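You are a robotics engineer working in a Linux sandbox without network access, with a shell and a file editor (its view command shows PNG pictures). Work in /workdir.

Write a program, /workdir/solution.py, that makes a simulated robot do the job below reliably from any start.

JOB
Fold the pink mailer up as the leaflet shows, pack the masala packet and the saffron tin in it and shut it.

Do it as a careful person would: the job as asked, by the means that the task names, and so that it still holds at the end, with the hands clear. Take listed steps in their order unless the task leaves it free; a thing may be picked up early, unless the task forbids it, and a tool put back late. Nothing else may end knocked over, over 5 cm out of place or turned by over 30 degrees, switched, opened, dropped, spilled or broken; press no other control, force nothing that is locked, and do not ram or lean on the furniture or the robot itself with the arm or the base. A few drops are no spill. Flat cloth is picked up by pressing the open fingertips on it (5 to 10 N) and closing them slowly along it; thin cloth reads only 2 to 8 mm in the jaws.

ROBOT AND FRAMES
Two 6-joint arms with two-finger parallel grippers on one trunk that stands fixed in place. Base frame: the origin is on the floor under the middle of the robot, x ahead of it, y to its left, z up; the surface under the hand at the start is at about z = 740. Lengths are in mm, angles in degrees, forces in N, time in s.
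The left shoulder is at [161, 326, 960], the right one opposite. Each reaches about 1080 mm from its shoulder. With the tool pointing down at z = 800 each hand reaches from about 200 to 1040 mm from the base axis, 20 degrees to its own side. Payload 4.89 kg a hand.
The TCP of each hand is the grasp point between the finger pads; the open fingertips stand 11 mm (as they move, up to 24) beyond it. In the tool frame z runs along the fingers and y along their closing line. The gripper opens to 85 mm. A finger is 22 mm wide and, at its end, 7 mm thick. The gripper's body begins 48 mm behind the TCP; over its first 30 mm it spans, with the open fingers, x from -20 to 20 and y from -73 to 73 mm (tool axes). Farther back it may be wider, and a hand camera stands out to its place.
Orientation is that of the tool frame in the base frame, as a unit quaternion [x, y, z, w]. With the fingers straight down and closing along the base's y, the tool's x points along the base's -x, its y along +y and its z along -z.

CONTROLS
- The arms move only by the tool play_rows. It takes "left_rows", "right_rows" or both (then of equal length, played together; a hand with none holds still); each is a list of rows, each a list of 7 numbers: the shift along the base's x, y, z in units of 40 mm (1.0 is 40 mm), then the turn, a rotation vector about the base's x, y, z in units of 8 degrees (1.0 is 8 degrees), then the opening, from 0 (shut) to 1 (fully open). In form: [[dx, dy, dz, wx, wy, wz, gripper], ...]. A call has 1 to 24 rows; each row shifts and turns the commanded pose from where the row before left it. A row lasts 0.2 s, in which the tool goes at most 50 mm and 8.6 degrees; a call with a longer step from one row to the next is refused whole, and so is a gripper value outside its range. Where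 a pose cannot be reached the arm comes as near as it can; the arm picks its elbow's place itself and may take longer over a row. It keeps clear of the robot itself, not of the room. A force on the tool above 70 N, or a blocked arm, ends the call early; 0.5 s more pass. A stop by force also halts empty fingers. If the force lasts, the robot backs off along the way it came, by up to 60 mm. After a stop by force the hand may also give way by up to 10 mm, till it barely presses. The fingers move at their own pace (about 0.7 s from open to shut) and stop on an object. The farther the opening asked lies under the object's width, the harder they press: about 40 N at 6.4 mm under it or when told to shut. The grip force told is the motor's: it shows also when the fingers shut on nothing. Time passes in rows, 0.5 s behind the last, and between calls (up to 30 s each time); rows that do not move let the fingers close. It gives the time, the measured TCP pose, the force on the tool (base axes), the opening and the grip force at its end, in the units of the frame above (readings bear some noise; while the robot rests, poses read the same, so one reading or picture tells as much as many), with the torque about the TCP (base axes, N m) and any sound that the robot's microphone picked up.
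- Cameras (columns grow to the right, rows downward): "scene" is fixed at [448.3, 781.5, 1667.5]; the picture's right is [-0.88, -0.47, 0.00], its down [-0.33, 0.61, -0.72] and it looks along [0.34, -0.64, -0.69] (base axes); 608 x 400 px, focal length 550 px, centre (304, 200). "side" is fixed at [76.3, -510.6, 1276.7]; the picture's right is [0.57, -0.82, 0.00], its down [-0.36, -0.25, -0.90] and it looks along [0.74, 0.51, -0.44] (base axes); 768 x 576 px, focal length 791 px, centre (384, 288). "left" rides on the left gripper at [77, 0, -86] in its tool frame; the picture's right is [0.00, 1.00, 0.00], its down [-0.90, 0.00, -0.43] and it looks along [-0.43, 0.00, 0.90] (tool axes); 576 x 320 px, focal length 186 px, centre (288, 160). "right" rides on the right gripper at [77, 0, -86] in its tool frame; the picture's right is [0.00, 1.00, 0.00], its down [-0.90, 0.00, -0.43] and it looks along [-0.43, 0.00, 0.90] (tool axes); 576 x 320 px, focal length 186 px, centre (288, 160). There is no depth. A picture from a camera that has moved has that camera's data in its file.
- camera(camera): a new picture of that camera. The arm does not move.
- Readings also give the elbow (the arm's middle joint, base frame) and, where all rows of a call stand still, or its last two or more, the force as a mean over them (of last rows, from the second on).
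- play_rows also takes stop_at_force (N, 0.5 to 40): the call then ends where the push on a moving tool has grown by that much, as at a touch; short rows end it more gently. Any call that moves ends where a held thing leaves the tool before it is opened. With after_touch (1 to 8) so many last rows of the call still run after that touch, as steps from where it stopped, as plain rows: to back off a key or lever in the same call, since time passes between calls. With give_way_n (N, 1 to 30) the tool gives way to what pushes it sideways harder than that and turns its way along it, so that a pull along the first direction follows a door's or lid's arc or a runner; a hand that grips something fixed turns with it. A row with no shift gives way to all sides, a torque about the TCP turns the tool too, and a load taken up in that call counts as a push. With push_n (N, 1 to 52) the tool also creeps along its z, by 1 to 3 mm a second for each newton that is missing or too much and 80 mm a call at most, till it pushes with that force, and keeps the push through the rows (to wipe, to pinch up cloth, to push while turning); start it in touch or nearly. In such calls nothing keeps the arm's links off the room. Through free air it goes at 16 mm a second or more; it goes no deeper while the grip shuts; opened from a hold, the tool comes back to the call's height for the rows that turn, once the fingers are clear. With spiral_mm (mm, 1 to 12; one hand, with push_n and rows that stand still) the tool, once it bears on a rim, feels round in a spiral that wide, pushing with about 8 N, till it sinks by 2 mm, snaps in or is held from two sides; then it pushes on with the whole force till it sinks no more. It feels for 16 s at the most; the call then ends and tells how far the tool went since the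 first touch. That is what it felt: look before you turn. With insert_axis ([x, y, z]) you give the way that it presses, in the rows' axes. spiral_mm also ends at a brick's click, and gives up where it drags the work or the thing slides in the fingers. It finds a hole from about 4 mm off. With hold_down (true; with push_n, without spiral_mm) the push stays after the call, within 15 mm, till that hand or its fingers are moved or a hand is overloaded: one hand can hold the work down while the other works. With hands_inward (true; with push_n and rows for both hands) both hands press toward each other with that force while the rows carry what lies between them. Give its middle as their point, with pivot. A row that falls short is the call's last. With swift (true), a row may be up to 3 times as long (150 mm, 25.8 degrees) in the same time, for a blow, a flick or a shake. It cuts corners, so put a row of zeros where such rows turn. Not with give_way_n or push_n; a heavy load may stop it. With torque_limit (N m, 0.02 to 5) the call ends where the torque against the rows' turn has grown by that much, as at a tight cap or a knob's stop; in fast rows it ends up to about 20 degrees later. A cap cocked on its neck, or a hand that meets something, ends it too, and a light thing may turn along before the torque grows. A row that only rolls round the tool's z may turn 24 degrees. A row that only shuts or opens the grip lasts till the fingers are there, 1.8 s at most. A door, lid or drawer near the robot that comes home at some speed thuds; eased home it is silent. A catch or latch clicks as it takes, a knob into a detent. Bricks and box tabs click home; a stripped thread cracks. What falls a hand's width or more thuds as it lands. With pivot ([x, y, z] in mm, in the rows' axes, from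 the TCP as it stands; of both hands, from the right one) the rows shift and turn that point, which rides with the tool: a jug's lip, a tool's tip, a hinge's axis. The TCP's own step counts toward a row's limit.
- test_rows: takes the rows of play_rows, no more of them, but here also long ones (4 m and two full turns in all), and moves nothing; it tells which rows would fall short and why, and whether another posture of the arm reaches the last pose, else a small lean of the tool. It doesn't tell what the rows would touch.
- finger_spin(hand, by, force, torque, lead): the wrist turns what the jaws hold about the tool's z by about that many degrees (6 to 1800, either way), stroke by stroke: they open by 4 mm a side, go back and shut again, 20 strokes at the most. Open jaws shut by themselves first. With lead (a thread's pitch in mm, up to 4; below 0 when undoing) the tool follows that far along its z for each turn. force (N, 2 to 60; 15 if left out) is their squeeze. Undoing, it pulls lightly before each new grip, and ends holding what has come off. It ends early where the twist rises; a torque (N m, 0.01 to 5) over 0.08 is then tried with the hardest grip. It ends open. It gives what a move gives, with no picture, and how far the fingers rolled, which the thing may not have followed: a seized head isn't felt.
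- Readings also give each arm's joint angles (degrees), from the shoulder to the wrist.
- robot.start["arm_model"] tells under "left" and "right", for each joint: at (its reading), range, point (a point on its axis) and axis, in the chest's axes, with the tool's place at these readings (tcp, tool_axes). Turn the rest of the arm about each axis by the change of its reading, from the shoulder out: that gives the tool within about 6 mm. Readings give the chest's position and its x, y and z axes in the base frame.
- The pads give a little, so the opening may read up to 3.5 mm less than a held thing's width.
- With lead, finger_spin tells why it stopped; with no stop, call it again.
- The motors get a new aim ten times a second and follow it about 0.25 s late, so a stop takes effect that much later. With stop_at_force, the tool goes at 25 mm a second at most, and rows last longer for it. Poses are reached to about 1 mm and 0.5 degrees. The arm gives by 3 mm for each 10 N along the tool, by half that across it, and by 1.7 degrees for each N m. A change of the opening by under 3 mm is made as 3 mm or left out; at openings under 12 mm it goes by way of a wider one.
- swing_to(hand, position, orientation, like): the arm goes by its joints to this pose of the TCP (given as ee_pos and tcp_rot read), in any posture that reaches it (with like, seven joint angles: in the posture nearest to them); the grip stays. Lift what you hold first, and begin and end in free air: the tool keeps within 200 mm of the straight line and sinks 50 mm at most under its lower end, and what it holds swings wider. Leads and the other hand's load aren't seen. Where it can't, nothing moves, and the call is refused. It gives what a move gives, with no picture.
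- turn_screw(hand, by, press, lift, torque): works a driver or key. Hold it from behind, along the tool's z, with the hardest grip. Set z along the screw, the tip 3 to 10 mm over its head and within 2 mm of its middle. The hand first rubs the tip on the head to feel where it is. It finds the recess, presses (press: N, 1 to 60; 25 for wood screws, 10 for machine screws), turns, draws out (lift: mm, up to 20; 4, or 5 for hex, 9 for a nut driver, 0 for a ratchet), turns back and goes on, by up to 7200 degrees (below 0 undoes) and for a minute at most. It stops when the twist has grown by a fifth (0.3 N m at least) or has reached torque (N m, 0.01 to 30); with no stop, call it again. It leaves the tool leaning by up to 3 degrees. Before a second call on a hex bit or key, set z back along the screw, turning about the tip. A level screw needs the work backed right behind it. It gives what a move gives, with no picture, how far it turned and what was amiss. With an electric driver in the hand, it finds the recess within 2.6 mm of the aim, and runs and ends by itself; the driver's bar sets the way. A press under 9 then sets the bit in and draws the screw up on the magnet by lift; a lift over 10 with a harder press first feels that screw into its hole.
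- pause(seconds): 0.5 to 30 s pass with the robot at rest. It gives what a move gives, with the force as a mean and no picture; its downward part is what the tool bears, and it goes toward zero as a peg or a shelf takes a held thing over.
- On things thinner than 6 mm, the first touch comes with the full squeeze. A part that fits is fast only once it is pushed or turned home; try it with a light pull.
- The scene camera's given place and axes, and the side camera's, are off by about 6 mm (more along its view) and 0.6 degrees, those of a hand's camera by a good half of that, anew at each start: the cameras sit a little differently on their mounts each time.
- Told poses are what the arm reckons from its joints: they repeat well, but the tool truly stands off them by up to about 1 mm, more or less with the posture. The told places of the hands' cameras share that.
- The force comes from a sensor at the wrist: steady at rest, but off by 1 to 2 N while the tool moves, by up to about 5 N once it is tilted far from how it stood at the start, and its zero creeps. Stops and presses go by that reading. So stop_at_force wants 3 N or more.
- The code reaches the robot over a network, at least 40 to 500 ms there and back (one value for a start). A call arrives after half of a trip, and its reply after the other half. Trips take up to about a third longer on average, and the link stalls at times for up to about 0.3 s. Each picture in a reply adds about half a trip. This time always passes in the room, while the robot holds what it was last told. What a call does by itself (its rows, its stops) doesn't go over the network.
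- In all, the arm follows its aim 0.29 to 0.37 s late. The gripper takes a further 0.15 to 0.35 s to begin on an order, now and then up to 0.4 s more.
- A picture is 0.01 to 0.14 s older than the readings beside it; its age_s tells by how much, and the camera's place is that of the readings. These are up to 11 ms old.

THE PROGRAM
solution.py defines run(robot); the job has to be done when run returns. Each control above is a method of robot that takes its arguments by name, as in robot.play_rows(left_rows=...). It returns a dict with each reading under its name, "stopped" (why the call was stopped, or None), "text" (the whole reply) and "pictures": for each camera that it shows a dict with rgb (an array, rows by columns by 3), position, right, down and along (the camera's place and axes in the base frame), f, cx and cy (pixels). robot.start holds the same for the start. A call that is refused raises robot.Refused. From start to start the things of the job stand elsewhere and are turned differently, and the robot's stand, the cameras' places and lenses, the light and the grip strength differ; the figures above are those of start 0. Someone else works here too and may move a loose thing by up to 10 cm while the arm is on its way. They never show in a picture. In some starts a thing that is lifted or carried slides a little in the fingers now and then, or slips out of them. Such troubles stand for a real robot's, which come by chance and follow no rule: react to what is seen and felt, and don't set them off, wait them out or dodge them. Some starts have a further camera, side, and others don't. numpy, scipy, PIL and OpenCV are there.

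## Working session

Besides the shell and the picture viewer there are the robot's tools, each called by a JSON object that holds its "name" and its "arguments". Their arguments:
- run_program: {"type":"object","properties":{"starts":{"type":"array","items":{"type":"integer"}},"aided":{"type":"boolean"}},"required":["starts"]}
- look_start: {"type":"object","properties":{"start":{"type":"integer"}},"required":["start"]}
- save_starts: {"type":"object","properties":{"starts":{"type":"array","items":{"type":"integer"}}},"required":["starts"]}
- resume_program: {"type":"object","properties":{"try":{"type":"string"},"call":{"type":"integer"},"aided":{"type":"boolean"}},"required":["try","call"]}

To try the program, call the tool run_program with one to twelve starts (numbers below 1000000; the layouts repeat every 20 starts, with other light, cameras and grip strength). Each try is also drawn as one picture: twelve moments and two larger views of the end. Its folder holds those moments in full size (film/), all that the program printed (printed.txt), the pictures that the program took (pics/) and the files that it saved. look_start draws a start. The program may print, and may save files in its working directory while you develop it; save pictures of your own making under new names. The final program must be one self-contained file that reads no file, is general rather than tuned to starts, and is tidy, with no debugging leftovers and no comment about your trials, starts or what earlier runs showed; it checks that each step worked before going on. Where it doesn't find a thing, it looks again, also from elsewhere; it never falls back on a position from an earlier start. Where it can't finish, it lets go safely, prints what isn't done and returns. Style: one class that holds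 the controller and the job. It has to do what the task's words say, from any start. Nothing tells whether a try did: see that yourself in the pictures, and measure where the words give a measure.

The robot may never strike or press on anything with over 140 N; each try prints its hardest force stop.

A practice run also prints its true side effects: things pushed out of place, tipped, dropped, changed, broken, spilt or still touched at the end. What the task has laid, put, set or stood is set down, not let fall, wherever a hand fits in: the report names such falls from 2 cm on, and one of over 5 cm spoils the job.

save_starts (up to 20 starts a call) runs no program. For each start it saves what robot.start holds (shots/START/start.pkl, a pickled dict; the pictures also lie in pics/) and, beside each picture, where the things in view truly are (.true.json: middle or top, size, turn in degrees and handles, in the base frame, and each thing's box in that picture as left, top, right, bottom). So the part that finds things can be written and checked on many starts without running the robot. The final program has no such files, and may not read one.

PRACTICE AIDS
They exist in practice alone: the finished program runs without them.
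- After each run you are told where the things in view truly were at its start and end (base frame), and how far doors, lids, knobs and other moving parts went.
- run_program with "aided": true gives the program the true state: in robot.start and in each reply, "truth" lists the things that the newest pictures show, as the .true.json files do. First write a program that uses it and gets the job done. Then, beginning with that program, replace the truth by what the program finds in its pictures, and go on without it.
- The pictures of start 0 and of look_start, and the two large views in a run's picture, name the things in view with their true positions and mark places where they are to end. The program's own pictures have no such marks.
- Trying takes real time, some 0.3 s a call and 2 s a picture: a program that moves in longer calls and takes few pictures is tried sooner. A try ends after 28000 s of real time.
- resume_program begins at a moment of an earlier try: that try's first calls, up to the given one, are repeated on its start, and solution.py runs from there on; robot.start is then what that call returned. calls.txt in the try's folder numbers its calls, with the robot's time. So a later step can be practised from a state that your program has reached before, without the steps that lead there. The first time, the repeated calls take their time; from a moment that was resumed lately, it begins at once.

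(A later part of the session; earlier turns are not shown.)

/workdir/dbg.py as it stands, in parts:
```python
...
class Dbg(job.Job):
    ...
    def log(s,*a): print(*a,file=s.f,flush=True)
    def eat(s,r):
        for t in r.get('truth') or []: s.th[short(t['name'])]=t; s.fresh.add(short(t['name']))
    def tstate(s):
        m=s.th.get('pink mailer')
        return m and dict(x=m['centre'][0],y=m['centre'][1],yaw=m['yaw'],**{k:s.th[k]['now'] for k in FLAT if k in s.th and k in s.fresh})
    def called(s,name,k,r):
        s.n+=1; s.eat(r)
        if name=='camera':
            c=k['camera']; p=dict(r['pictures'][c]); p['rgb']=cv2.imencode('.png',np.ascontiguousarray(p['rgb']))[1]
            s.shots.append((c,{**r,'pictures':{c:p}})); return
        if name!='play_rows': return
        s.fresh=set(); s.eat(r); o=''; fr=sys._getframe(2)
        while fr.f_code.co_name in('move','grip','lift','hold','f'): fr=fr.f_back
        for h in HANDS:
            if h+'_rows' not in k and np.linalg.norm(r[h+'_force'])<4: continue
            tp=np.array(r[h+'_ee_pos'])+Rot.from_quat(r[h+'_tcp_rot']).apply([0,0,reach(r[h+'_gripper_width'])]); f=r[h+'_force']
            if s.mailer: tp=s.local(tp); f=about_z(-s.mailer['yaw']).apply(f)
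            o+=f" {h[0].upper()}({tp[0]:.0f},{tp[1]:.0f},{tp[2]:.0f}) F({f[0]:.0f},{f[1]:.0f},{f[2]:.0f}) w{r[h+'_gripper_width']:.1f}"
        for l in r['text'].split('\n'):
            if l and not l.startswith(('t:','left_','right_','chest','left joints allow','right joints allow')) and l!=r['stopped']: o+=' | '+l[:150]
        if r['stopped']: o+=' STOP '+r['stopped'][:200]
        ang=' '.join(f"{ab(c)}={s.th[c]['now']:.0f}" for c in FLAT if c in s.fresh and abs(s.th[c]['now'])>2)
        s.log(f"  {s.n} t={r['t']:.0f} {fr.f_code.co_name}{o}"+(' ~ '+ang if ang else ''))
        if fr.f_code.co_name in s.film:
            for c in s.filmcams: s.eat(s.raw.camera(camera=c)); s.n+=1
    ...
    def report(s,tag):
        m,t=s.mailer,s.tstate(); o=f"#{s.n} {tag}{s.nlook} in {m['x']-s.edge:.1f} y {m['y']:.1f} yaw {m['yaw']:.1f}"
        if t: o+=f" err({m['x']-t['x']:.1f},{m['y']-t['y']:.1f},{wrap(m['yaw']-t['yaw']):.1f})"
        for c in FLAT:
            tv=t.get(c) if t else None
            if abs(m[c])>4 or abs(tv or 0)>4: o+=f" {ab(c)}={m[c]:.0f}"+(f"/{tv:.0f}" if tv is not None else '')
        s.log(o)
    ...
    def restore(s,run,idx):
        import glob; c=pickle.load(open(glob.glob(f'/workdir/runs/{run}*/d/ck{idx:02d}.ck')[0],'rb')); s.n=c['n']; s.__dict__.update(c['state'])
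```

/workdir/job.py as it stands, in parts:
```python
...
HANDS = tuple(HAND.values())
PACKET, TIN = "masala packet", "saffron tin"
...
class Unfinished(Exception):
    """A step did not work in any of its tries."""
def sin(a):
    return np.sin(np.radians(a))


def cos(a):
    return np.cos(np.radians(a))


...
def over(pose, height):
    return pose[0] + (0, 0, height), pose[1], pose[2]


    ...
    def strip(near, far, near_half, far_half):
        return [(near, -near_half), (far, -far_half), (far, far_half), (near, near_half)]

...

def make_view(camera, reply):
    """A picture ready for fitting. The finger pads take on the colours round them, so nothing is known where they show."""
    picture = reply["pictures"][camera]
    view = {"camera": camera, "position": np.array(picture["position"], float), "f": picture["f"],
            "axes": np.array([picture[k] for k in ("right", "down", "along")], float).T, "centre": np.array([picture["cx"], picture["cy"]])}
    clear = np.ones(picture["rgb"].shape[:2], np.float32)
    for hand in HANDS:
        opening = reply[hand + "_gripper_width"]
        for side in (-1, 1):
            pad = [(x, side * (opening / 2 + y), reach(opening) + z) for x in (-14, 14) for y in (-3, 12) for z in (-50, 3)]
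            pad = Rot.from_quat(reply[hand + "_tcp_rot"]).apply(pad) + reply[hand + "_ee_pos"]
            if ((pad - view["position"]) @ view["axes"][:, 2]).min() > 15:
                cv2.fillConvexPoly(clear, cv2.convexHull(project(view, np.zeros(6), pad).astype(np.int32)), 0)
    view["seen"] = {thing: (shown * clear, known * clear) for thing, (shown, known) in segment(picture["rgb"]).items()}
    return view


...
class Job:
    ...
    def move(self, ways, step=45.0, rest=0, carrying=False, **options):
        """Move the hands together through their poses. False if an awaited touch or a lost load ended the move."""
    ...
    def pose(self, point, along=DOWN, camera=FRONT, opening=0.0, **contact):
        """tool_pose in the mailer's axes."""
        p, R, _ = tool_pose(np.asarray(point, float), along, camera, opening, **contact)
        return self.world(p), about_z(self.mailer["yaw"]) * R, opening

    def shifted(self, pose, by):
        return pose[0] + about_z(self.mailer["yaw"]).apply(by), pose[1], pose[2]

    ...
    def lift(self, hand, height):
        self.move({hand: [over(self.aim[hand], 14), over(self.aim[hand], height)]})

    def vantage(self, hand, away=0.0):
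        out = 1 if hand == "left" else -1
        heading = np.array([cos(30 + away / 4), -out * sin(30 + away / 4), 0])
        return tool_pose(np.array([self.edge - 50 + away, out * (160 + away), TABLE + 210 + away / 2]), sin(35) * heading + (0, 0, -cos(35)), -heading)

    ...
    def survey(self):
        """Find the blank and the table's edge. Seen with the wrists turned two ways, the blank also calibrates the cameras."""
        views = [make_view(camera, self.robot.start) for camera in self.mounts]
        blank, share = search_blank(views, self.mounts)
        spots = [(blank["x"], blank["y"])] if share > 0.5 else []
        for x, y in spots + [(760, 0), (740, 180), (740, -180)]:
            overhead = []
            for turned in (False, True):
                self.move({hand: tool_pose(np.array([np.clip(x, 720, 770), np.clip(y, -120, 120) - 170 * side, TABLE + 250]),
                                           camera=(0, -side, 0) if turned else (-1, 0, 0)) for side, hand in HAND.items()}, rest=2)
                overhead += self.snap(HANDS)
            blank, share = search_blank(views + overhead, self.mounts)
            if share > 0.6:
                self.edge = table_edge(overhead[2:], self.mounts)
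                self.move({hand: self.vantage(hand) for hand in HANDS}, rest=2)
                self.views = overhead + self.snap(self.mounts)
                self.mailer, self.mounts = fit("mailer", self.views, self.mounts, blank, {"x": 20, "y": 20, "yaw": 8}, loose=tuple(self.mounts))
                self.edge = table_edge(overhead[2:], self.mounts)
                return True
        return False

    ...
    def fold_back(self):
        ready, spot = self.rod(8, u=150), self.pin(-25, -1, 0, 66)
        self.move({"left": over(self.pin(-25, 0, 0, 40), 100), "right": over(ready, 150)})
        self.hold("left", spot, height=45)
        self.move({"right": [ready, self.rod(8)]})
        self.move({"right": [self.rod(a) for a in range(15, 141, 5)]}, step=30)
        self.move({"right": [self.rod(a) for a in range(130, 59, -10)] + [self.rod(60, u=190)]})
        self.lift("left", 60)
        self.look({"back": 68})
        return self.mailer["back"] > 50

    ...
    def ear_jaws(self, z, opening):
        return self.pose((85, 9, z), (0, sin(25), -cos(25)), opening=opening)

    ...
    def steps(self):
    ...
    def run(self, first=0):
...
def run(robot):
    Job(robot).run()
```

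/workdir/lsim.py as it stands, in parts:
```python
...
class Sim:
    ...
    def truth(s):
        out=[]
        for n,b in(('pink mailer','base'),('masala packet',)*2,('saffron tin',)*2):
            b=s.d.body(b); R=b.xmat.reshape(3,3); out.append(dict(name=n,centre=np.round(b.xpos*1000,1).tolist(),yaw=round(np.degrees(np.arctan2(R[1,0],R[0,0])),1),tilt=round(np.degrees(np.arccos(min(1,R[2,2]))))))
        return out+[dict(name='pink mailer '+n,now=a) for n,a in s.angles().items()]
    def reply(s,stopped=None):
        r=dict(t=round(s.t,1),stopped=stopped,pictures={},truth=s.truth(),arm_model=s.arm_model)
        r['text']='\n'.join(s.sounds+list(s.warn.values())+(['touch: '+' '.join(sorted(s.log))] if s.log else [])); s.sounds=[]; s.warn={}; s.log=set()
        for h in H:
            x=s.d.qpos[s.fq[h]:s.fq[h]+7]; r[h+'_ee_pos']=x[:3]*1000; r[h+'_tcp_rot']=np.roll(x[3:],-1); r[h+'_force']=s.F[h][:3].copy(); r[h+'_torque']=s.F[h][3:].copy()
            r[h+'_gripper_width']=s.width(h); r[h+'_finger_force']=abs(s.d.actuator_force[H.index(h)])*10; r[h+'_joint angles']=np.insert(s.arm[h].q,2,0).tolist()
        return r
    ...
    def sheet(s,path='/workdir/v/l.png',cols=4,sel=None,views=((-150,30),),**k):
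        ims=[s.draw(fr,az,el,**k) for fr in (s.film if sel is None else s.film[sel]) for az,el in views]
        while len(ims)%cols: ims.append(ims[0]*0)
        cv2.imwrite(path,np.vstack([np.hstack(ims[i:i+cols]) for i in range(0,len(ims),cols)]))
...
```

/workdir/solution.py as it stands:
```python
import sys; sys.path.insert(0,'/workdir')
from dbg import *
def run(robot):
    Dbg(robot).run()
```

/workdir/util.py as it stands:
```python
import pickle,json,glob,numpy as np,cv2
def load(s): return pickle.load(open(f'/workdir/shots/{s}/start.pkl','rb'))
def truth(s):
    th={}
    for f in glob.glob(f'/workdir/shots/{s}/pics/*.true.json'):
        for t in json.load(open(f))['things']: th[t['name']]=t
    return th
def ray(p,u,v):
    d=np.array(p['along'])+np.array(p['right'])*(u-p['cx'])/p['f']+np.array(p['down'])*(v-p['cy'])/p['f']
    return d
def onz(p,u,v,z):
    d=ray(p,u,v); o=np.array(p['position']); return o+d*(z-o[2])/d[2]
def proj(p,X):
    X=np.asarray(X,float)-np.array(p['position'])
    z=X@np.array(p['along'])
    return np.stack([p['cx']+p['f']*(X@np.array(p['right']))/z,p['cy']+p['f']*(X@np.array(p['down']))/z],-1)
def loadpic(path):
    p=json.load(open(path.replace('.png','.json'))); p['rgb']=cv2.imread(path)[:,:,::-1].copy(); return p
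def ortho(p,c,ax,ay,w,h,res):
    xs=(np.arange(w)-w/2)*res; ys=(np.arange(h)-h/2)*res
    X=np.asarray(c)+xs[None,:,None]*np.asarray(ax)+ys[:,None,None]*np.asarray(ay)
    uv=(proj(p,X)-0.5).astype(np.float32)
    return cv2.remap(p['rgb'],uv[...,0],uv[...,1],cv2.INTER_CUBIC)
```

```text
                p=(old[h][0]*(1-a)+s.cmd[h][0]*a)/1000; q0,q1=Q[h]; q=q0*(1-a)+q1*a*np.sign(q0@q1); q/=np.linalg.norm(q)
                x=d.qpos[s.fq[h]:s.fq[h]+7]; v=d.qvel[s.fv[h]:s.fv[h]+6]; mujoco.mju_subQuat(e,q,x[3:]); mujoco.mju_quat2Mat(Rm,x[3:]); R=Rm.reshape(3,3)
                dp=p-x[:3]; z=R[:,2]; Fs=2400*dp-630*z*(z@dp); vc=(s.cmd[h][0]-old[h][0])/1000/T
                d.xfrc_applied[s.bid[h],:3]=Fs+110*(vc-v[:3])+[0,0,9.81*0.1]; d.xfrc_applied[s.bid[h],3:]=R@(34*e-1.0*v[3:])
                s.F[h]=0.9*s.F[h]+0.1*np.r_[-(Fs+110*(vc-v[:3])),-R@(34*e)]
                s.w[h]+=np.clip(s.cmd[h][2]-s.w[h],-0.5,0.5); d.ctrl[k]=np.arcsin(37/57.5)-np.arcsin((s.w[h]/2-5.7)/57.5)
            s.creases(); mujoco.mj_step(s.m,d,2); s.creases(); mujoco.mj_step(s.m,d,2)
            if i%5==0:
                for g1,g2 in set(zip(d.contact.geom1,d.contact.geom2)):
                    a_,b_=s.m.geom(g1).name,s.m.geom(g2).name
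                    if ':' in b_: a_,b_=b_,a_
                    if ':' in a_: s.log.add(a_[0].upper()+a_[a_.index(':'):]+'>'+(b_ if ':' in b_ or ' ' not in b_ else ''.join(w[0] for w in b_.split()).upper()))
        s.t+=T
    def width(s,h): return max(0,2*(5.7+57.5*np.sin(np.arcsin(37/57.5)-s.d.qpos[s.m.joint(h+':P1').qposadr[0]])))
    def angles(s): return dict(zip(s.names,np.degrees(s.d.qpos[s.qa])))
    def truth(s):
        out=[]
        for n,b in(('pink mailer','base'),('masala packet',)*2,('saffron tin',)*2):
            b=s.d.body(b); R=b.xmat.reshape(3,3); out.append(dict(name=n,centre=np.round(b.xpos*1000,1).tolist(),yaw=round(np.degrees(np.arctan2(R[1,0],R[0,0])),1),tilt=round(np.degrees(np.arccos(min(1,R[2,2]))))))
        return out+[dict(name='pink mailer '+n,now=a) for n,a in s.angles().items()]
    def reply(s,stopped=None):
        r=dict(t=round(s.t,1),stopped=stopped,pictures={},truth=s.truth(),arm_model=s.arm_model)
        r['text']='\n'.join(s.sounds+list(s.warn.values())+(['touch: '+' '.join(sorted(s.log))] if s.log else [])); s.sounds=[]; s.warn={}; s.log=set()
        for h in H:
            x=s.d.qpos[s.fq[h]:s.fq[h]+7]; r[h+'_ee_pos']=x[:3]*1000; r[h+'_tcp_rot']=np.roll(x[3:],-1); r[h+'_force']=s.F[h][:3].copy(); r[h+'_torque']=s.F[h][3:].copy()
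            r[h+'_gripper_width']=s.width(h); r[h+'_finger_force']=abs(s.d.actuator_force[H.index(h)])*10; r[h+'_joint angles']=np.insert(s.arm[h].q,2,0).tolist()
        return r
    def check(s,new):
        for h in new:
            a=s.arm[h]; q,e=a.ik(new[h][0],new[h][1].as_matrix())
            if e>1: s.warn[h+'ik']=f'!!{h} UNREACH e={e:.0f} q={q.round()}'
            elif np.abs(q-a.q).max()>25: s.warn[h+'j']=f'!{h} fast joint {np.abs(q-a.q).max():.0f} q={q.round()}'
            elif q[2]<20: s.warn[h+'r']=f'!{h} elbow {q[2]:.0f}'
            a.q=q
        C={h:[(n,np.linspace(a,b,8),r) for n,a,b,r in s.arm[h].caps()] for h in H}
        for n,A,r in C['left']:
            for k,B,q in C['right']:
                g=np.linalg.norm(A[:,None]-B,axis=2).min()-r-q
                if g<15: s.warn['arms']=f'!!arms {n}-{k} gap {g:.0f}'
        for h in H:
            for n,A,r in C[h]:
                g=np.hypot(np.maximum(0,s.edge-A[:,0]),np.maximum(0,A[:,2]-740)).min()-r
                if g<15: s.warn[h+'t']=f'!!{h} {n}-table gap {g:.0f}'
    def play_rows(s,left_rows=None,right_rows=None,stop_at_force=None,push_n=None,hold_down=False,**kw):
        rows={h:r for h,r in zip(H,(left_rows,right_rows)) if r is not None}; F0={h:s.F[h][:3].copy() for h in H}; stopped=None
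        for i in range(len(next(iter(rows.values())))):
            R={h:np.array(rows[h][i],float) for h in rows}
            assert all(np.linalg.norm(r[:3])*40<=50.01 and np.linalg.norm(r[3:6])*8<=8.61 and 0<=r[6]<=1 for r in R.values()) and i<24
            L=max(np.linalg.norm(r[:3])*40 for r in R.values()); k=max(1,int(np.ceil(L/0.5))) if stop_at_force else 1
            for j in range(k):
                new={h:[s.cmd[h][0]+r[:3]*40/k,Rot.from_rotvec(np.radians(r[3:6]*8/k))*s.cmd[h][1],r[6]*85] for h,r in R.items()}
                still=all(not r[:6].any() for r in R.values()); T=max(0.2/k,0.02)
                if still: T=max(T,max(abs(new[h][2]-s.w[h]) for h in R)/125+0.05)
                s.run(new,T)
                if stop_at_force and any(np.linalg.norm(s.F[h][:3]-F0[h])>stop_at_force for h in rows):
                    stopped='touch'
                    for h in rows: s.cmd[h][0]=s.d.qpos[s.fq[h]:s.fq[h]+3]*1000 if np.linalg.norm(F0[h])<2 else s.cmd[h][0]
                    break
            s.check(new)
            if max(np.linalg.norm(s.F[h][:3]) for h in H)>70: stopped='force over 70'
            if stopped: break
        s.run({},0.3); return s.reply(stopped)
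    def pause(s,seconds): s.run({},min(seconds,1)); return s.reply()
    def camera(s,camera):
        s.snap(); return s.reply()
    def snap(s,tag=''): s.film.append((tag,s.d.xpos.copy(),s.d.xmat.copy(),{h:s.arm[h].caps() for h in H}))
    def draw(s,fr,az=-150,el=30,W=400,span=520,c=None):
        tag,xp,xm,caps=fr; c=np.array(c if c is not None else xp[s.m.body('base').id]*1000+[20,0,60]); Hh=W*3//4
        e=np.array([np.cos(np.radians(az))*np.cos(np.radians(el)),np.sin(np.radians(az))*np.cos(np.radians(el)),np.sin(np.radians(el))])
        r=np.cross([0,0,1],e); r/=np.linalg.norm(r); dn=np.cross(r,e); k=W/span
        im=np.full((Hh,W,3),245,np.uint8); Z=np.full((Hh,W),-1e9); ys,xs=np.mgrid[:Hh,:W]
        for b,p,hl,col in s.hull:
            R=xm[b].reshape(3,3); V=(p@R.T+xp[b])*1000-c; S=np.c_[V@r*k+W/2,V@dn*k+Hh/2,V@e]
            for tri,eq in zip(hl.simplices,hl.equations):
                n=R@eq[:3]
                if n@e<0.02: continue
                t=S[tri]; x0,y0=np.maximum(np.floor(t[:,:2].min(0)).astype(int),0); x1,y1=np.minimum(np.ceil(t[:,:2].max(0)).astype(int)+1,[W,Hh])
                if x1<=x0 or y1<=y0: continue
                mk=np.zeros((y1-y0,x1-x0),np.uint8); cv2.fillConvexPoly(mk,np.round((t[:,:2]-[x0,y0])*16).astype(np.int32),1,shift=4)
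                z=np.clip(t[0,2]-((xs[y0:y1,x0:x1]-t[0,0])*(n@r)+(ys[y0:y1,x0:x1]-t[0,1])*(n@dn))/k/(n@e),t[:,2].min(),t[:,2].max())
                ok=(mk>0)&(z>Z[y0:y1,x0:x1]); Z[y0:y1,x0:x1][ok]=z[ok]; im[y0:y1,x0:x1][ok]=np.array(col)*(0.68+0.32*(n@[-0.5,0.3,0.81]))
        cv2.putText(im,tag,(3,14),0,0.5,(0,0,200),1); return im
    def sheet(s,path='/workdir/v/l.png',cols=4,sel=None,views=((-150,30),),**k):
        ims=[s.draw(fr,az,el,**k) for fr in (s.film if sel is None else s.film[sel]) for az,el in views]
        while len(ims)%cols: ims.append(ims[0]*0)
        cv2.imwrite(path,np.vstack([np.hstack(ims[i:i+cols]) for i in range(0,len(ims),cols)]))
    def save(s,path): pickle.dump(dict(qpos=s.d.qpos.copy(),mx=s.mx,tf=s.tf,lock=s.lock,cmd=s.cmd,w=s.w,q={h:s.arm[h].q for h in H}),open(path,'wb'))
    def load(s,path):
        z=pickle.load(open(path,'rb')); s.d.qpos[:]=z['qpos']; s.d.qvel[:]=0; s.mx,s.tf,s.lock,s.cmd,s.w=z['mx'],z['tf'],z['lock'],z['cmd'],z['w']
        for h in H: s.arm[h].q=z['q'][h]
        s.run({},0.2); s.start=s.reply()
from dbg import *
import lsim,time,seq
s=lsim.Sim(c=(640,0),edge=620); d=Dbg(s); d.quiet=True; d.truthframe(); t0=time.time(); d.pre='l_'
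d.back('l_ears'); d.find_blank(); d.gather_ears(-1); d.pinch_ears(1); d.keep('l_pinch'); d.find_blank(); seq.rest(d)
print(time.time()-t0,s.t); s.sheet(cols=4,sel=slice(-21,-13),views=((165,50),),span=450)
```

```bash
cd /workdir
mkdir -p dry && cat > t4.py <<'E'
import sys,os; sys.path.insert(0,'/workdir'); os.chdir('/workdir/dry')
from dbg import *
import lsim,util,dbg
st=int(sys.argv[1]); th=util.truth(st); edge={11:662}.get(st,568 if st in(1,2,5,6,8,9,12,13,18) else 617)
m=th['pink mailer']; P,T=th[PACKET],th[TIN]
s=lsim.Sim(c=m['centre'][:2],yaw=m['yaw'],edge=edge,items=[(*P['centre'][:2],P['yaw']),(*T['centre'][:2],0)])
def item(name,*a):
    t=[t for t in s.truth() if t['name']==name][0]; return dict(x=t['centre'][0],y=t['centre'][1],z=t['centre'][2]-9.5,yaw=t['yaw'])
job.search_item=item; job.plan_view=lambda th,v,m,h,xs,ys:np.ones((2,len(xs),len(ys)))
class D(Dbg):
    def survey(d): d.edge=edge; d.look(); return True
    def snap(d,c): s.snap(d.label); return []
    def look(d,expected=None,hands=HANDS):
        d.move({h:d.vantage(h) for h in hands},rest=2); d.eat(s.reply()); d.mailer=d.tstate(); d.report('look'); s.snap(d.label)
    def attempt(d,what,*a):
        if len(sys.argv)>2 and what.startswith(sys.argv[2]): raise Unfinished('test end')
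        super().attempt(what,*a)
d=D(s); d.f=open(f'log{st}.txt','w'); d.run(); s.sheet(cols=6,W=260,span=800,views=((170,50),))
E
(timeout 560 python3 t4.py 5 & timeout 560 python3 t4.py 11; wait); cat > flt.py <<'E'
import sys,re
for l in open(sys.argv[1]):
    l=l.rstrip()
    if l.startswith(('==','!!')) or l.startswith('#') and len(sys.argv)>2: print(l[:170]); continue
    if l.startswith('#'): continue
    x=[p.split('~')[0].strip() for p in l.split('|')[1:]]; x=[' '.join(w for w in p.split() if 'pad' not in w) for p in x]; x=[p for p in x if p!='touch:']
    if x or 'STOP' in l: print('  ',' '.join(l.split()[:3]),*x,l[l.index('STOP'):].split('~')[0] if 'STOP' in l else '')
E
python3 flt.py dry/log5.txt
```

```text
roll the side walls in: the left wall is not locked
Stopped at 'roll the side walls in': it did not work. Not done: roll the side walls in, pack the tin, pack the packet, fold the tuck, tuck the lid in, press the lid shut.
roll the side walls in: the left wall is not locked
Stopped at 'roll the side walls in': it did not work. Not done: roll the side walls in, pack the tin, pack the packet, fold the tuck, tuck the lid in, press the lid shut.
== 0 find the blank call 0 t=0 real 0
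== 1 clear the packet out of the way call 1 t=2 real 0
   9 t=10 set_down touch: STOP touch STOP touch
!! check failed
== 2 clear the tin out of the way call 14 t=16 real 3
   22 t=25 set_down touch: STOP touch STOP touch
!! check failed
== 3 lay the blank at the table's edge call 27 t=31 real 5
== 4 crease the back wall call 42 t=60 real 11
== 5 fold the back wall call 50 t=72 real 13
   53 t=79 fold_back touch: L:Nlink>base L:Plink>base 
   55 t=86 fold_back touch: R:Nfol>TF 
   56 t=87 fold_back touch: R:Nfol>TF 
   57 t=90 fold_back touch: R:Nfol>TF 
   58 t=90 fold_back touch: L:cam>FW 
== 6 fold the front wall call 59 t=95 real 16
== 7 fold the right ears call 67 t=108 real 18
   72 t=118 fold_ears touch: R:Pfol>RFE 
   74 t=126 fold_ears touch: R:Pfol>RBE 
== 8 fold the left ears call 77 t=132 real 21
   82 t=142 fold_ears touch: L:Nfol>LFE 
   84 t=149 fold_ears touch: L:Nfol>LBE 
== 9 raise the left wall call 87 t=155 real 24
   92 t=162 raise_flap touch: L:Nfol>LIW 
   93 t=164 raise_flap touch: L:Nfol>LIW 
== 10 raise the right wall call 95 t=167 real 26
   100 t=174 raise_flap touch: R:Pfol>RIW 
   101 t=176 raise_flap touch: R:Pfol>RIW 
== 11 roll the side walls in call 103 t=179 real 27
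   109 t=185 square_walls touch: L:Pcoup>LLW L:Pcoup>lid 
   110 t=186 square_walls touch: L:Pcoup>lid 
   112 t=189 square_walls touch: R:Nlink>RFE 
   113 t=190 square_walls touch: R:Nlink>RFE 
   114 t=191 square_walls touch: R:Nlink>RFE 
   115 t=193 look touch: R:Nlink>RFE 
!!  Stuck the left wall is not locked
```

```bash
cd /workdir && grep -E '^#' dry/log5.txt | cut -c1-200 | tail -16; sed -n '/== 11/,$p' dry/log5.txt | cut -c1-260; python3 flt.py dry/log11.txt | head -20
```

```text
#1 look0 in 238.0 y 127.0 yaw 176.0 err(0.0,0.0,0.0)
#14 look0 in 238.0 y 127.0 yaw 176.0 err(0.0,0.0,0.0)
#27 look0 in 238.0 y 127.0 yaw 176.0 err(0.0,0.0,0.0)
#32 look0 in 150.2 y 73.4 yaw 176.2 err(0.0,0.0,0.0)
#37 look0 in 71.3 y 13.8 yaw -100.4 err(0.0,0.0,0.0)
#42 look0 in 23.6 y 1.3 yaw -90.6 err(0.0,0.0,0.0)
#50 look0 in 26.5 y 1.6 yaw -90.7 err(0.0,0.0,0.0) BA=19/19
#59 look0 in 23.0 y 1.7 yaw -90.1 err(0.0,0.0,0.0) BA=60/60
#67 look0 in 24.3 y 1.8 yaw -89.1 err(0.0,0.0,0.0) FR=70/70 BA=60/60
#77 look0 in 23.7 y 2.3 yaw -89.1 err(0.0,0.0,0.0) FR=61/61 BA=54/54 Rfrea=83/83 Rbaea=82/82
#87 look0 in 23.5 y 1.7 yaw -89.4 err(0.0,0.0,0.0) FR=61/61 BA=55/55 Lfrea=83/83 Lbaea=82/82 Rfrea=83/83 Rbaea=82/82
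#95 look0 in 24.4 y 1.8 yaw -90.3 err(0.0,0.0,0.0) FR=61/61 BA=55/55 Lfrea=83/83 Lbaea=82/82 Lwa=48/48 Rfrea=83/83 Rbaea=82/82
#103 look0 in 27.0 y 1.9 yaw -86.6 err(0.0,0.0,0.0) FR=61/61 BA=55/55 Lfrea=83/83 Lbaea=82/82 Lwa=48/48 Rfrea=83/83 Rbaea=82/82 Rwa=48/48
#115 look0 in 68.0 y 5.3 yaw -87.6 err(0.0,0.0,0.0) FR=70/70 BA=84/84 Lfrea=82/82 Lbaea=80/80 Lwa=41/41 Rfrea=87/87 Rbaea=89/89 Rwa=36/36
#118 look0 in 67.8 y 4.0 yaw -87.4 err(0.0,0.0,0.0) FR=70/70 BA=64/64 Lfrea=82/82 Lbaea=80/80 Lwa=41/41 Rfrea=83/83 Rbaea=82/82 Rwa=37/37
== 11 roll the side walls in call 103 t=179 real 27
  104 t=181 square_walls L(-90,0,150) F(0,0,0) w85.0 R(85,9,130) F(-0,-0,0) w32.0 ~ FR=61 BA=55 Lfrea=83 Lbaea=82 Lwa=48 Rfrea=83 Rbaea=82 Rwa=48
  105 t=182 square_walls L(-90,0,75) F(0,0,0) w85.0 R(85,9,105) F(-0,-0,0) w32.0 ~ FR=61 BA=55 Lfrea=83 Lbaea=82 Lwa=48 Rfrea=83 Rbaea=82 Rwa=48
  106 t=183 square_walls L(-90,-1,62) F(-1,-2,10) w85.4 | touch: L:Ppad>LBE ~ FR=61 BA=55 Lfrea=83 Lbaea=82 Lwa=48 Rfrea=83 Rbaea=82 Rwa=48
  107 t=184 square_walls L(-90,-0,60) F(-1,-1,13) w65.3 | touch: L:Npad>LFE L:Ppad>LBE ~ FR=67 BA=65 Lfrea=83 Lbaea=82 Lwa=48 Rfrea=83 Rbaea=82 Rwa=48
  108 t=184 square_walls L(-90,-0,56) F(-1,-1,18) w44.9 | touch: L:Npad>LFE L:Ppad>LBE ~ FR=77 BA=75 Lfrea=82 Lbaea=81 Lwa=48 Rfrea=83 Rbaea=82 Rwa=48
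  109 t=185 square_walls L(-90,-0,50) F(1,-1,17) w23.8 | touch: L:Npad>LFE L:Pcoup>LLW L:Pcoup>lid L:Ppad>LBE ~ FR=88 BA=86 LI=-3 Lfrea=84 Lbaea=82 Lwa=41 Rfrea=85 Rbaea=83 Rwa=46
  110 t=186 square_walls L(-91,-0,53) F(-1,-0,17) w33.5 | touch: L:Npad>LFE L:Pcoup>lid L:Ppad>LBE ~ FR=83 BA=81 Lfrea=82 Lbaea=80 Lwa=41 Rfrea=83 Rbaea=82 Rwa=46
  111 t=187 square_walls L(-91,-0,53) F(-1,-0,17) w33.5 R(85,9,22) F(-0,-0,0) w32.0 | touch: L:Npad>LFE L:Ppad>LBE R:Npad>ROW ~ FR=83 BA=81 Lfrea=82 Lbaea=79 Lwa=41 Rfrea=83 Rbaea=82 Rwa=35
  112 t=189 square_walls L(-91,-0,53) F(-1,-0,16) w33.6 R(87,9,21) F(4,0,0) w2.8 | touch: L:Npad>LFE L:Ppad>LBE R:Nlink>RFE R:Npad>RBE R:Npad>RFE R:Npad>ROW R:Ppad>RBE ~ FR=83 BA=81 Lfrea=82 Lbaea=79 Lwa=41 Rfrea=86 Rbaea=89 Rwa=36
  113 t=190 square_walls L(-90,0,154) F(-0,-0,-0) w34.0 | touch: L:Npad>LFE L:Ppad>LBE R:Nlink>RFE R:Npad>RBE R:Ppad>RBE ~ FR=72 BA=81 Lfrea=82 Lbaea=80 Lwa=41 Rfrea=86 Rbaea=88 Rwa=36
  114 t=191 square_walls R(85,52,20) F(0,1,7) w2.8 | touch: R:Nlink>RFE R:Npad>RBE R:Ppad>RBE ~ FR=70 BA=83 Lfrea=82 Lbaea=80 Lwa=41 Rfrea=87 Rbaea=89 Rwa=36
  115 t=193 look L(-162,-67,210) F(0,0,-0) w0.0 R(85,52,19) F(0,-1,5) w2.9 | touch: R:Nlink>RFE R:Npad>RBE R:Ppad>RBE ~ FR=70 BA=84 Lfrea=82 Lbaea=80 Lwa=41 Rfrea=87 Rbaea=89 Rwa=36
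#115 look0 in 68.0 y 5.3 yaw -87.6 err(0.0,0.0,0.0) FR=70/70 BA=84/84 Lfrea=82/82 Lbaea=80/80 Lwa=41/41 Rfrea=87/87 Rbaea=89/89 Rwa=36/36
!!  Stuck the left wall is not locked
  116 t=194 back_off L(-160,-111,210) F(-0,-0,-0) w0.0 R(86,13,17) F(-0,0,1) w16.8 | touch: R:Npad>RBE R:Npad>ROW R:Ppad>RBE ~ FR=70 BA=64 Lfrea=82 Lbaea=80 Lwa=41 Rfrea=83 Rbaea=83 Rwa=35
  117 t=197 back_off L(-160,-111,210) F(-0,-0,-0) w0.0 R(86,13,200) F(-0,0,-0) w16.9 | touch: R:Npad>ROW ~ FR=70 BA=64 Lfrea=82 Lbaea=80 Lwa=41 Rfrea=83 Rbaea=82 Rwa=37
  118 t=198 look L(-160,-111,210) F(-0,-0,-0) w0.0 R(160,-125,210) F(-0,0,-0) w0.0 ~ FR=70 BA=64 Lfrea=82 Lbaea=80 Lwa=41 Rfrea=83 Rbaea=82 Rwa=37
#118 look0 in 67.8 y 4.0 yaw -87.4 err(0.0,0.0,0.0) FR=70/70 BA=64/64 Lfrea=82/82 Lbaea=80/80 Lwa=41/41 Rfrea=83/83 Rbaea=82/82 Rwa=37/37
== 0 find the blank call 0 t=0 real 0
== 1 clear the packet out of the way call 1 t=2 real 0
   9 t=12 set_down touch: STOP touch STOP touch
!! check failed
== 2 clear the tin out of the way call 14 t=19 real 3
   22 t=27 set_down touch: STOP touch STOP touch
!! check failed
== 3 lay the blank at the table's edge call 27 t=34 real 6
== 4 crease the back wall call 47 t=72 real 13
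== 5 fold the back wall call 55 t=84 real 15
   58 t=91 fold_back touch: L:Plink>base 
   60 t=98 fold_back touch: R:Nfol>TF 
   61 t=99 fold_back touch: R:Nfol>TF 
   62 t=101 fold_back touch: R:Nfol>TF 
   63 t=102 fold_back touch: L:cam>FW 
== 6 fold the front wall call 64 t=107 real 18
== 7 fold the right ears call 72 t=120 real 20
   77 t=130 fold_ears touch: R:Pfol>RFE 
   79 t=138 fold_ears touch: R:Pfol>RBE 
== 8 fold the left ears call 82 t=143 real 23
```

```bash
cd /workdir && python3 - <<'E'
s=open('job.py').read()
s=s.replace('''        return self.pose((85, 9, z), (0, sin(25), -cos(25)), opening=opening)''','''        return self.pose((85, 8, z), (0, sin(28), -cos(28)), opening=opening)''')
s=s.replace('''        self.lift("left", 60)
        self.look({"back": 68})''','''        self.move({"left": [over(spot, 8), self.shifted(spot, (0, -20, 25)), self.shifted(spot, (0, -20, 80))]})
        self.look({"back": 68})''')
open('job.py','w').write(s)
E
```

```text
(no output)
```

{"name": "run_program", "arguments": {"starts": [24,25], "aided": true}}

```text
start 24: the program crashed; ended at 3 s after 2 calls; force stops 0; side effects: none; picture: runs/022_start24/film.png
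truly, at the start (base frame, mm): pink mailer middle [734.0, -31.0, 741.0], turned -73.0 degrees; masala packet middle [805.0, 284.0, 749.0], turned 86.0 degrees; pink mailer inside top [738.0, -30.0, 743.0], turned -73.0 degrees; saffron tin middle [905.0, -335.0, 749.0], turned -39.0 degrees; pink mailer left inner wall middle [679.0, 153.0, 741.0], turned to 0.0 degrees (shut 90.0, open 0.0); pink mailer left wall top middle [689.0, 119.0, 741.0], turned to 0.0 degrees (shut 90.0, open 0.0); pink mailer left outer wall middle [699.0, 85.0, 741.0], turned to -0.0 degrees (shut 90.0, open 0.0); pink mailer left back ear middle [784.0, 97.0, 741.0], turned to 0.0 degrees (shut 90.0, open 0.0); pink mailer left front ear middle [621.0, 48.0, 741.0], turned to -0.0 degrees (shut 90.0, open 0.0); pink mailer right front ear middle [684.0, -160.0, 741.0], turned to -0.0 degrees (shut 90.0, open 0.0); pink mailer right inner wall middle [789.0, -215.0, 741.0], turned to 0.0 degrees (shut 90.0, open 0.0); pink mailer right wall top middle [779.0, -181.0, 741.0], turned to 0.0 degrees (shut 90.0, open 0.0); pink mailer left lid wing middle [869.0, 115.0, 741.0], turned to 0.0 degrees (shut 90.0, open 0.0); pink mailer right outer wall middle [769.0, -147.0, 741.0], turned to -0.0 degrees (shut 90.0, open 0.0); pink mailer front wall middle [651.0, -56.0, 741.0], turned to 0.0 degrees (shut 90.0, open 0.0); pink mailer back wall middle [817.0, -6.0, 741.0], turned to -0.0 degrees (shut 90.0, open 0.0)
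truly, at the end (base frame, mm): pink mailer middle [734.0, -31.0, 741.0], turned -73.0 degrees; masala packet middle [805.0, 284.0, 749.0], turned 86.0 degrees; pink mailer inside top [738.0, -30.0, 743.0], turned -73.0 degrees; saffron tin middle [905.0, -335.0, 749.0], turned -39.0 degrees; pink mailer right wall top middle [779.0, -181.0, 741.0], turned to 0.0 degrees (shut 90.0, open 0.0); pink mailer right inner wall middle [789.0, -215.0, 741.0], turned to 0.0 degrees (shut 90.0, open 0.0); pink mailer left wall top middle [689.0, 119.0, 741.0], turned to 0.0 degrees (shut 90.0, open 0.0); pink mailer left back ear middle [784.0, 97.0, 741.0], turned to 0.0 degrees (shut 90.0, open 0.0); pink mailer right outer wall middle [769.0, -147.0, 741.0], turned to -0.0 degrees (shut 90.0, open 0.0); pink mailer left inner wall middle [679.0, 153.0, 741.0], turned to 0.0 degrees (shut 90.0, open 0.0); pink mailer left outer wall middle [699.0, 85.0, 741.0], turned to -0.0 degrees (shut 90.0, open 0.0); pink mailer right front ear middle [684.0, -160.0, 741.0], turned to -0.0 degrees (shut 90.0, open 0.0); pink mailer left lid wing middle [869.0, 115.0, 741.0], turned to 0.0 degrees (shut 90.0, open 0.0); pink mailer right back ear middle [847.0, -111.0, 741.0], turned to 0.0 degrees (shut 90.0, open 0.0); pink mailer left front ear middle [621.0, 48.0, 741.0], turned to -0.0 degrees (shut 90.0, open 0.0); pink mailer back wall middle [817.0, -6.0, 741.0], turned to -0.0 degrees (shut 90.0, open 0.0)
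truly, parts that move: pink mailer left inner wall turns from 90 (shut) to 0 (open) degrees: 0 at the start, 0 to 0 on the way, 0 at the end; pink mailer left wall top turns from 90 (shut) to 0 (open) degrees: 0 at the start, 0 to 0 on the way, 0 at the end; pink mailer left outer wall turns from 90 (shut) to 0 (open) degrees: -0 at the start, -0 to -0 on the way, -0 at the end; pink mailer left back ear turns from 90 (shut) to 0 (open) degrees: 0 at the start, 0 to 0 on the way, 0 at the end; pink mailer left front ear turns from 90 (shut) to 0 (open) degrees: -0 at the start, -0 to -0 on the way, -0 at the end; pink mailer right front ear turns from 90 (shut) to 0 (open) degrees: -0 at the start, -0 to -0 on the way, -0 at the end; pink mailer right inner wall turns from 90 (shut) to 0 (open) degrees: 0 at the start, 0 to 0 on the way, 0 at the end; pink mailer right wall top turns from 90 (shut) to 0 (open) degrees: 0 at the start, 0 to 0 on the way, 0 at the end
Traceback (most recent call last):
  File "solution.py", line 4, in run
    Dbg(robot).run()
    ~~~~~~~~~~~~~~^^
  File "/workdir/job.py", line 957, in run
    self.attempt(*step)
    ~~~~~~~~~~~~^^^^^^^
  File "/workdir/dbg.py", line 81, in attempt
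    super().attempt(what,tries,wrapped,*a)
    ~~~~~~~~~~~~~~~^^^^^^^^^^^^^^^^^^^^^^^
  File "/workdir/job.py", line 926, in attempt
    if step(*arguments):
       ~~~~^^^^^^^^^^^^
  File "/workdir/dbg.py", line 77, in wrapped
    try: r=step(*a)
           ~~~~^^^^
  File "/workdir/dbg.py", line 58, in survey
    r=super().survey(); s.dump('survey'); s.report('survey'); s.log('# edge',s.edge,{c:m.round(1).tolist() for c,m in s.mounts.items()}); return r
  File "/workdir/job.py", line 467, in survey
    overhead += self.snap(HANDS)
                ~~~~~~~~~^^^^^^^
  File "/workdir/dbg.py", line 64, in snap
    v=super().snap(cameras); name=sys._getframe(1).f_code.co_name
  File "/workdir/job.py", line 454, in snap
    self.views = [make_view(camera, self.robot.camera(camera=camera)) for camera in cameras]
                  ~~~~~~~~~^^^^^^^^^^^^^^^^^^^^^^^^^^^^^^^^^^^^^^^^^^
  File "/workdir/job.py", line 179, in make_view
    opening = reply[hand + "_gripper_width"]
              ~~~~~^^^^^^^^^^^^^^^^^^^^^^^^^
KeyError: 'left_gripper_width'

start 25: the program crashed; ended at 3 s after 2 calls; force stops 0; side effects: none; picture: runs/022_start25/film.png
truly, at the start (base frame, mm): pink mailer middle [806.0, 127.0, 741.0], turned 176.0 degrees; masala packet middle [646.0, 343.0, 749.0], turned 122.0 degrees; pink mailer inside top [806.0, 123.0, 743.0], turned 176.0 degrees; saffron tin middle [632.0, -144.0, 749.0], turned 7.0 degrees; pink mailer right front ear middle [704.0, 220.0, 741.0], turned to -0.0 degrees (shut 90.0, open 0.0); pink mailer right inner wall middle [614.0, 141.0, 741.0], turned to 0.0 degrees (shut 90.0, open 0.0); pink mailer right wall top middle [650.0, 139.0, 741.0], turned to 0.0 degrees (shut 90.0, open 0.0); pink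 mailer tuck flap middle [787.0, -125.0, 741.0], turned to -0.0 degrees (shut 90.0, open 0.0); pink mailer right lid wing middle [692.0, -37.0, 741.0], turned to 0.0 degrees (shut 90.0, open 0.0); pink mailer right outer wall middle [685.0, 136.0, 741.0], turned to -0.0 degrees (shut 90.0, open 0.0); pink mailer lid middle [793.0, -44.0, 741.0], turned to -0.0 degrees (shut 90.0, open 0.0); pink mailer right back ear middle [691.0, 50.0, 741.0], turned to 0.0 degrees (shut 90.0, open 0.0); pink mailer front wall middle [813.0, 213.0, 741.0], turned to 0.0 degrees (shut 90.0, open 0.0); pink mailer back wall middle [800.0, 40.0, 741.0], turned to -0.0 degrees (shut 90.0, open 0.0); pink mailer left lid wing middle [894.0, -52.0, 741.0], turned to 0.0 degrees (shut 90.0, open 0.0)
truly, at the end (base frame, mm): pink mailer middle [806.0, 127.0, 741.0], turned 176.0 degrees; masala packet middle [646.0, 343.0, 749.0], turned 122.0 degrees; pink mailer inside top [806.0, 123.0, 743.0], turned 176.0 degrees; saffron tin middle [632.0, -144.0, 749.0], turned 7.0 degrees; pink mailer lid middle [793.0, -44.0, 741.0], turned to -0.0 degrees (shut 90.0, open 0.0); pink mailer tuck flap middle [787.0, -125.0, 741.0], turned to -0.0 degrees (shut 90.0, open 0.0); pink mailer right lid wing middle [692.0, -37.0, 741.0], turned to 0.0 degrees (shut 90.0, open 0.0); pink mailer front wall middle [813.0, 213.0, 741.0], turned to 0.0 degrees (shut 90.0, open 0.0); pink mailer back wall middle [800.0, 40.0, 741.0], turned to -0.0 degrees (shut 90.0, open 0.0); pink mailer right front ear middle [704.0, 220.0, 741.0], turned to -0.0 degrees (shut 90.0, open 0.0); pink mailer left lid wing middle [894.0, -52.0, 741.0], turned to 0.0 degrees (shut 90.0, open 0.0); pink mailer right back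 ear middle [691.0, 50.0, 741.0], turned to 0.0 degrees (shut 90.0, open 0.0); pink mailer left back ear middle [908.0, 34.0, 741.0], turned to 0.0 degrees (shut 90.0, open 0.0); pink mailer left front ear middle [921.0, 204.0, 741.0], turned to -0.0 degrees (shut 90.0, open 0.0); pink mailer right outer wall middle [685.0, 136.0, 741.0], turned to -0.0 degrees (shut 90.0, open 0.0); pink mailer right wall top middle [650.0, 139.0, 741.0], turned to 0.0 degrees (shut 90.0, open 0.0)
truly, parts that move: pink mailer right front ear turns from 90 (shut) to 0 (open) degrees: -0 at the start, -0 to -0 on the way, -0 at the end; pink mailer right inner wall turns from 90 (shut) to 0 (open) degrees: 0 at the start, 0 to 0 on the way, 0 at the end; pink mailer right wall top turns from 90 (shut) to 0 (open) degrees: 0 at the start, 0 to 0 on the way, 0 at the end; pink mailer tuck flap turns from 90 (shut) to 0 (open) degrees: -0 at the start, -0 to -0 on the way, -0 at the end; pink mailer right lid wing turns from 90 (shut) to 0 (open) degrees: 0 at the start, 0 to 0 on the way, 0 at the end; pink mailer right outer wall turns from 90 (shut) to 0 (open) degrees: -0 at the start, -0 to -0 on the way, -0 at the end; pink mailer lid turns from 90 (shut) to 0 (open) degrees: -0 at the start, -0 to -0 on the way, -0 at the end; pink mailer right back ear turns from 90 (shut) to 0 (open) degrees: 0 at the start, 0 to 0 on the way, 0 at the end
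Traceback (most recent call last):
  File "solution.py", line 4, in run
    Dbg(robot).run()
    ~~~~~~~~~~~~~~^^
  File "/workdir/job.py", line 957, in run
    self.attempt(*step)
    ~~~~~~~~~~~~^^^^^^^
  File "/workdir/dbg.py", line 81, in attempt
    super().attempt(what,tries,wrapped,*a)
    ~~~~~~~~~~~~~~~^^^^^^^^^^^^^^^^^^^^^^^
  File "/workdir/job.py", line 926, in attempt
    if step(*arguments):
       ~~~~^^^^^^^^^^^^
  File "/workdir/dbg.py", line 77, in wrapped
    try: r=step(*a)
           ~~~~^^^^
  File "/workdir/dbg.py", line 58, in survey
    r=super().survey(); s.dump('survey'); s.report('survey'); s.log('# edge',s.edge,{c:m.round(1).tolist() for c,m in s.mounts.items()}); return r
  File "/workdir/job.py", line 467, in survey
    overhead += self.snap(HANDS)
                ~~~~~~~~~^^^^^^^
  File "/workdir/dbg.py", line 64, in snap
    v=super().snap(cameras); name=sys._getframe(1).f_code.co_name
  File "/workdir/job.py", line 454, in snap
    self.views = [make_view(camera, self.robot.camera(camera=camera)) for camera in cameras]
                  ~~~~~~~~~^^^^^^^^^^^^^^^^^^^^^^^^^^^^^^^^^^^^^^^^^^
  File "/workdir/job.py", line 179, in make_view
    opening = reply[hand + "_gripper_width"]
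              ~~~~~^^^^^^^^^^^^^^^^^^^^^^^^^
KeyError: 'left_gripper_width'
```

```bash
cd /workdir; ls runs | tail -2; for r in $(ls -d runs/* | tail -2); do python3 flt.py $r/log.txt 1; done
```

```text
022_start24
022_start25
== 0 find the blank call 0 t=0 real 0
!!  KeyError 'left_gripper_width'
== 0 find the blank call 0 t=0 real 0
!!  KeyError 'left_gripper_width'
```

```bash
cd /workdir && python3 - <<'E'
s=open('job.py').read()
s=s.replace('''def make_view(camera, reply):''','''def make_view(camera, picture, reply):''').replace('''    picture = reply["pictures"][camera]
''','')
s=s.replace('''[make_view(camera, self.robot.camera(camera=camera)) for camera in cameras]''','''[make_view(camera, self.robot.camera(camera=camera)["pictures"][camera], self.reply) for camera in cameras]''')
s=s.replace('''[make_view(camera, self.robot.start) for camera in self.mounts]''','''[make_view(camera, picture, self.robot.start) for camera, picture in self.robot.start["pictures"].items()]''')
open('job.py','w').write(s)
s=open('dbg.py').read()
s=s.replace("s.shots.append((c,{**r,'pictures':{c:p}}))","s.shots.append((c,p,{k:v for k,v in s.reply.items() if k.startswith(HANDS)}))")
open('dbg.py','w').write(s)
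E
cat > mock.py <<'E'
import sys,os; sys.path.insert(0,'/workdir'); os.chdir('/workdir/dry')
from dbg import *
import util
class M:
    class Refused(Exception): pass
    def __init__(s,n): s.start={**util.load(n),'truth':list(util.truth(n).values())}
    def camera(s,camera): return dict(pictures={camera:s.start['pictures'][camera]},text='',stopped=None,truth=s.start['truth'])
    def play_rows(s,**k):
        import json; json.dumps(k); return {**s.start,'text':'','stopped':None}
d=Dbg(M(4)); d.run()
for i in range(2,len(d.steps())):
    st=d.steps()[i]
    try: d.attempt(st[0],1,*st[2:]); print(i,'ok')
    except Unfinished as e: print(i,e)
E
python3 mock.py; grep '^#' dry/log.txt | cut -c1-200 | sed -n '1,4p;22,40p'
```

```text
Stopped at 'clear the packet out of the way': it did not work. Not done: clear the packet out of the way, clear the tin out of the way, lay the blank at the table's edge, crease the back wall, fold the back wall, fold the front wall, fold the right ears, fold the left ears, raise the left wall, raise the right wall, roll the side walls in, pack the tin, pack the packet, fold the tuck, tuck the lid in, press the lid shut.
2 ok
3 it did not work
4 it did not work
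5 it did not work
6 it did not work
7 it did not work
8 it did not work
9 it did not work
10 it did not work
roll the side walls in: the right hand does not hold the ears
11 it did not work
12 it did not work
13 it did not work
fold the tuck: the left hand does not hold the left wall
14 it did not work
tuck the lid in: the left hand does not hold its wing
15 it did not work
16 it did not work
#11 survey1 in 112.7 y -30.4 yaw -73.2 err(0.2,0.6,-0.2)
# edge 621.5 {'scene': [0.3, 2.6, -8.1, -0.1, -0.0, 0.0], 'right': [3.4, -2.5, -1.2, -0.0, -0.1, -0.1], 'left': [-3.5, 1.7, 1.6, -0.4, -0.0, -0.0], 'side': [1.6, -3.4, 4.1, -0.2, -0.2, 0.2]}
#24 (0.3s) look3 in 112.7 y -30.4 yaw -73.2 err(0.2,0.6,-0.2)
#37 (0.3s) look5 in 112.7 y -30.4 yaw -73.2 err(0.2,0.6,-0.2)
#211 (0.3s) look26 in 112.7 y -30.4 yaw -73.2 err(0.2,0.6,-0.2)
#220 (0.3s) look27 in 112.7 y -30.4 yaw -73.2 err(0.2,0.6,-0.2)
#229 (0.3s) look28 in 112.7 y -30.4 yaw -73.2 err(0.2,0.6,-0.2)
#238 (0.3s) look29 in 112.7 y -30.4 yaw -73.2 err(0.2,0.6,-0.2)
#247 (0.3s) look30 in 112.7 y -30.4 yaw -73.2 err(0.2,0.6,-0.2)
#256 (0.3s) look31 in 112.7 y -30.4 yaw -73.2 err(0.2,0.6,-0.2)
#265 (0.3s) look32 in 112.7 y -30.4 yaw -73.2 err(0.2,0.6,-0.2)
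#274 (0.3s) look33 in 112.7 y -30.4 yaw -73.2 err(0.2,0.6,-0.2)
#283 (0.3s) look34 in 112.7 y -30.4 yaw -73.2 err(0.2,0.6,-0.2)
#292 (0.3s) look35 in 112.7 y -30.4 yaw -73.2 err(0.2,0.6,-0.2)
#304 (1.2s) look36 in 112.7 y -30.4 yaw -73.2 err(0.2,0.6,-0.2)
#317 (2.2s) look37 in 112.7 y -30.5 yaw -73.2 err(0.2,0.5,-0.2)
#326 (0.3s) look38 in 112.7 y -30.4 yaw -73.2 err(0.2,0.6,-0.2)
#335 (0.3s) look39 in 112.7 y -30.4 yaw -73.2 err(0.2,0.6,-0.2)
#344 (0.3s) look40 in 112.7 y -30.4 yaw -73.2 err(0.2,0.6,-0.2)
#353 (0.3s) look41 in 112.7 y -30.4 yaw -73.2 err(0.2,0.6,-0.2)
#362 (0.3s) look42 in 112.7 y -30.4 yaw -73.2 err(0.2,0.6,-0.2)
#371 (0.3s) look43 in 112.7 y -30.4 yaw -73.2 err(0.2,0.6,-0.2)
#380 (0.3s) look44 in 112.7 y -30.4 yaw -73.2 err(0.2,0.6,-0.2)
```

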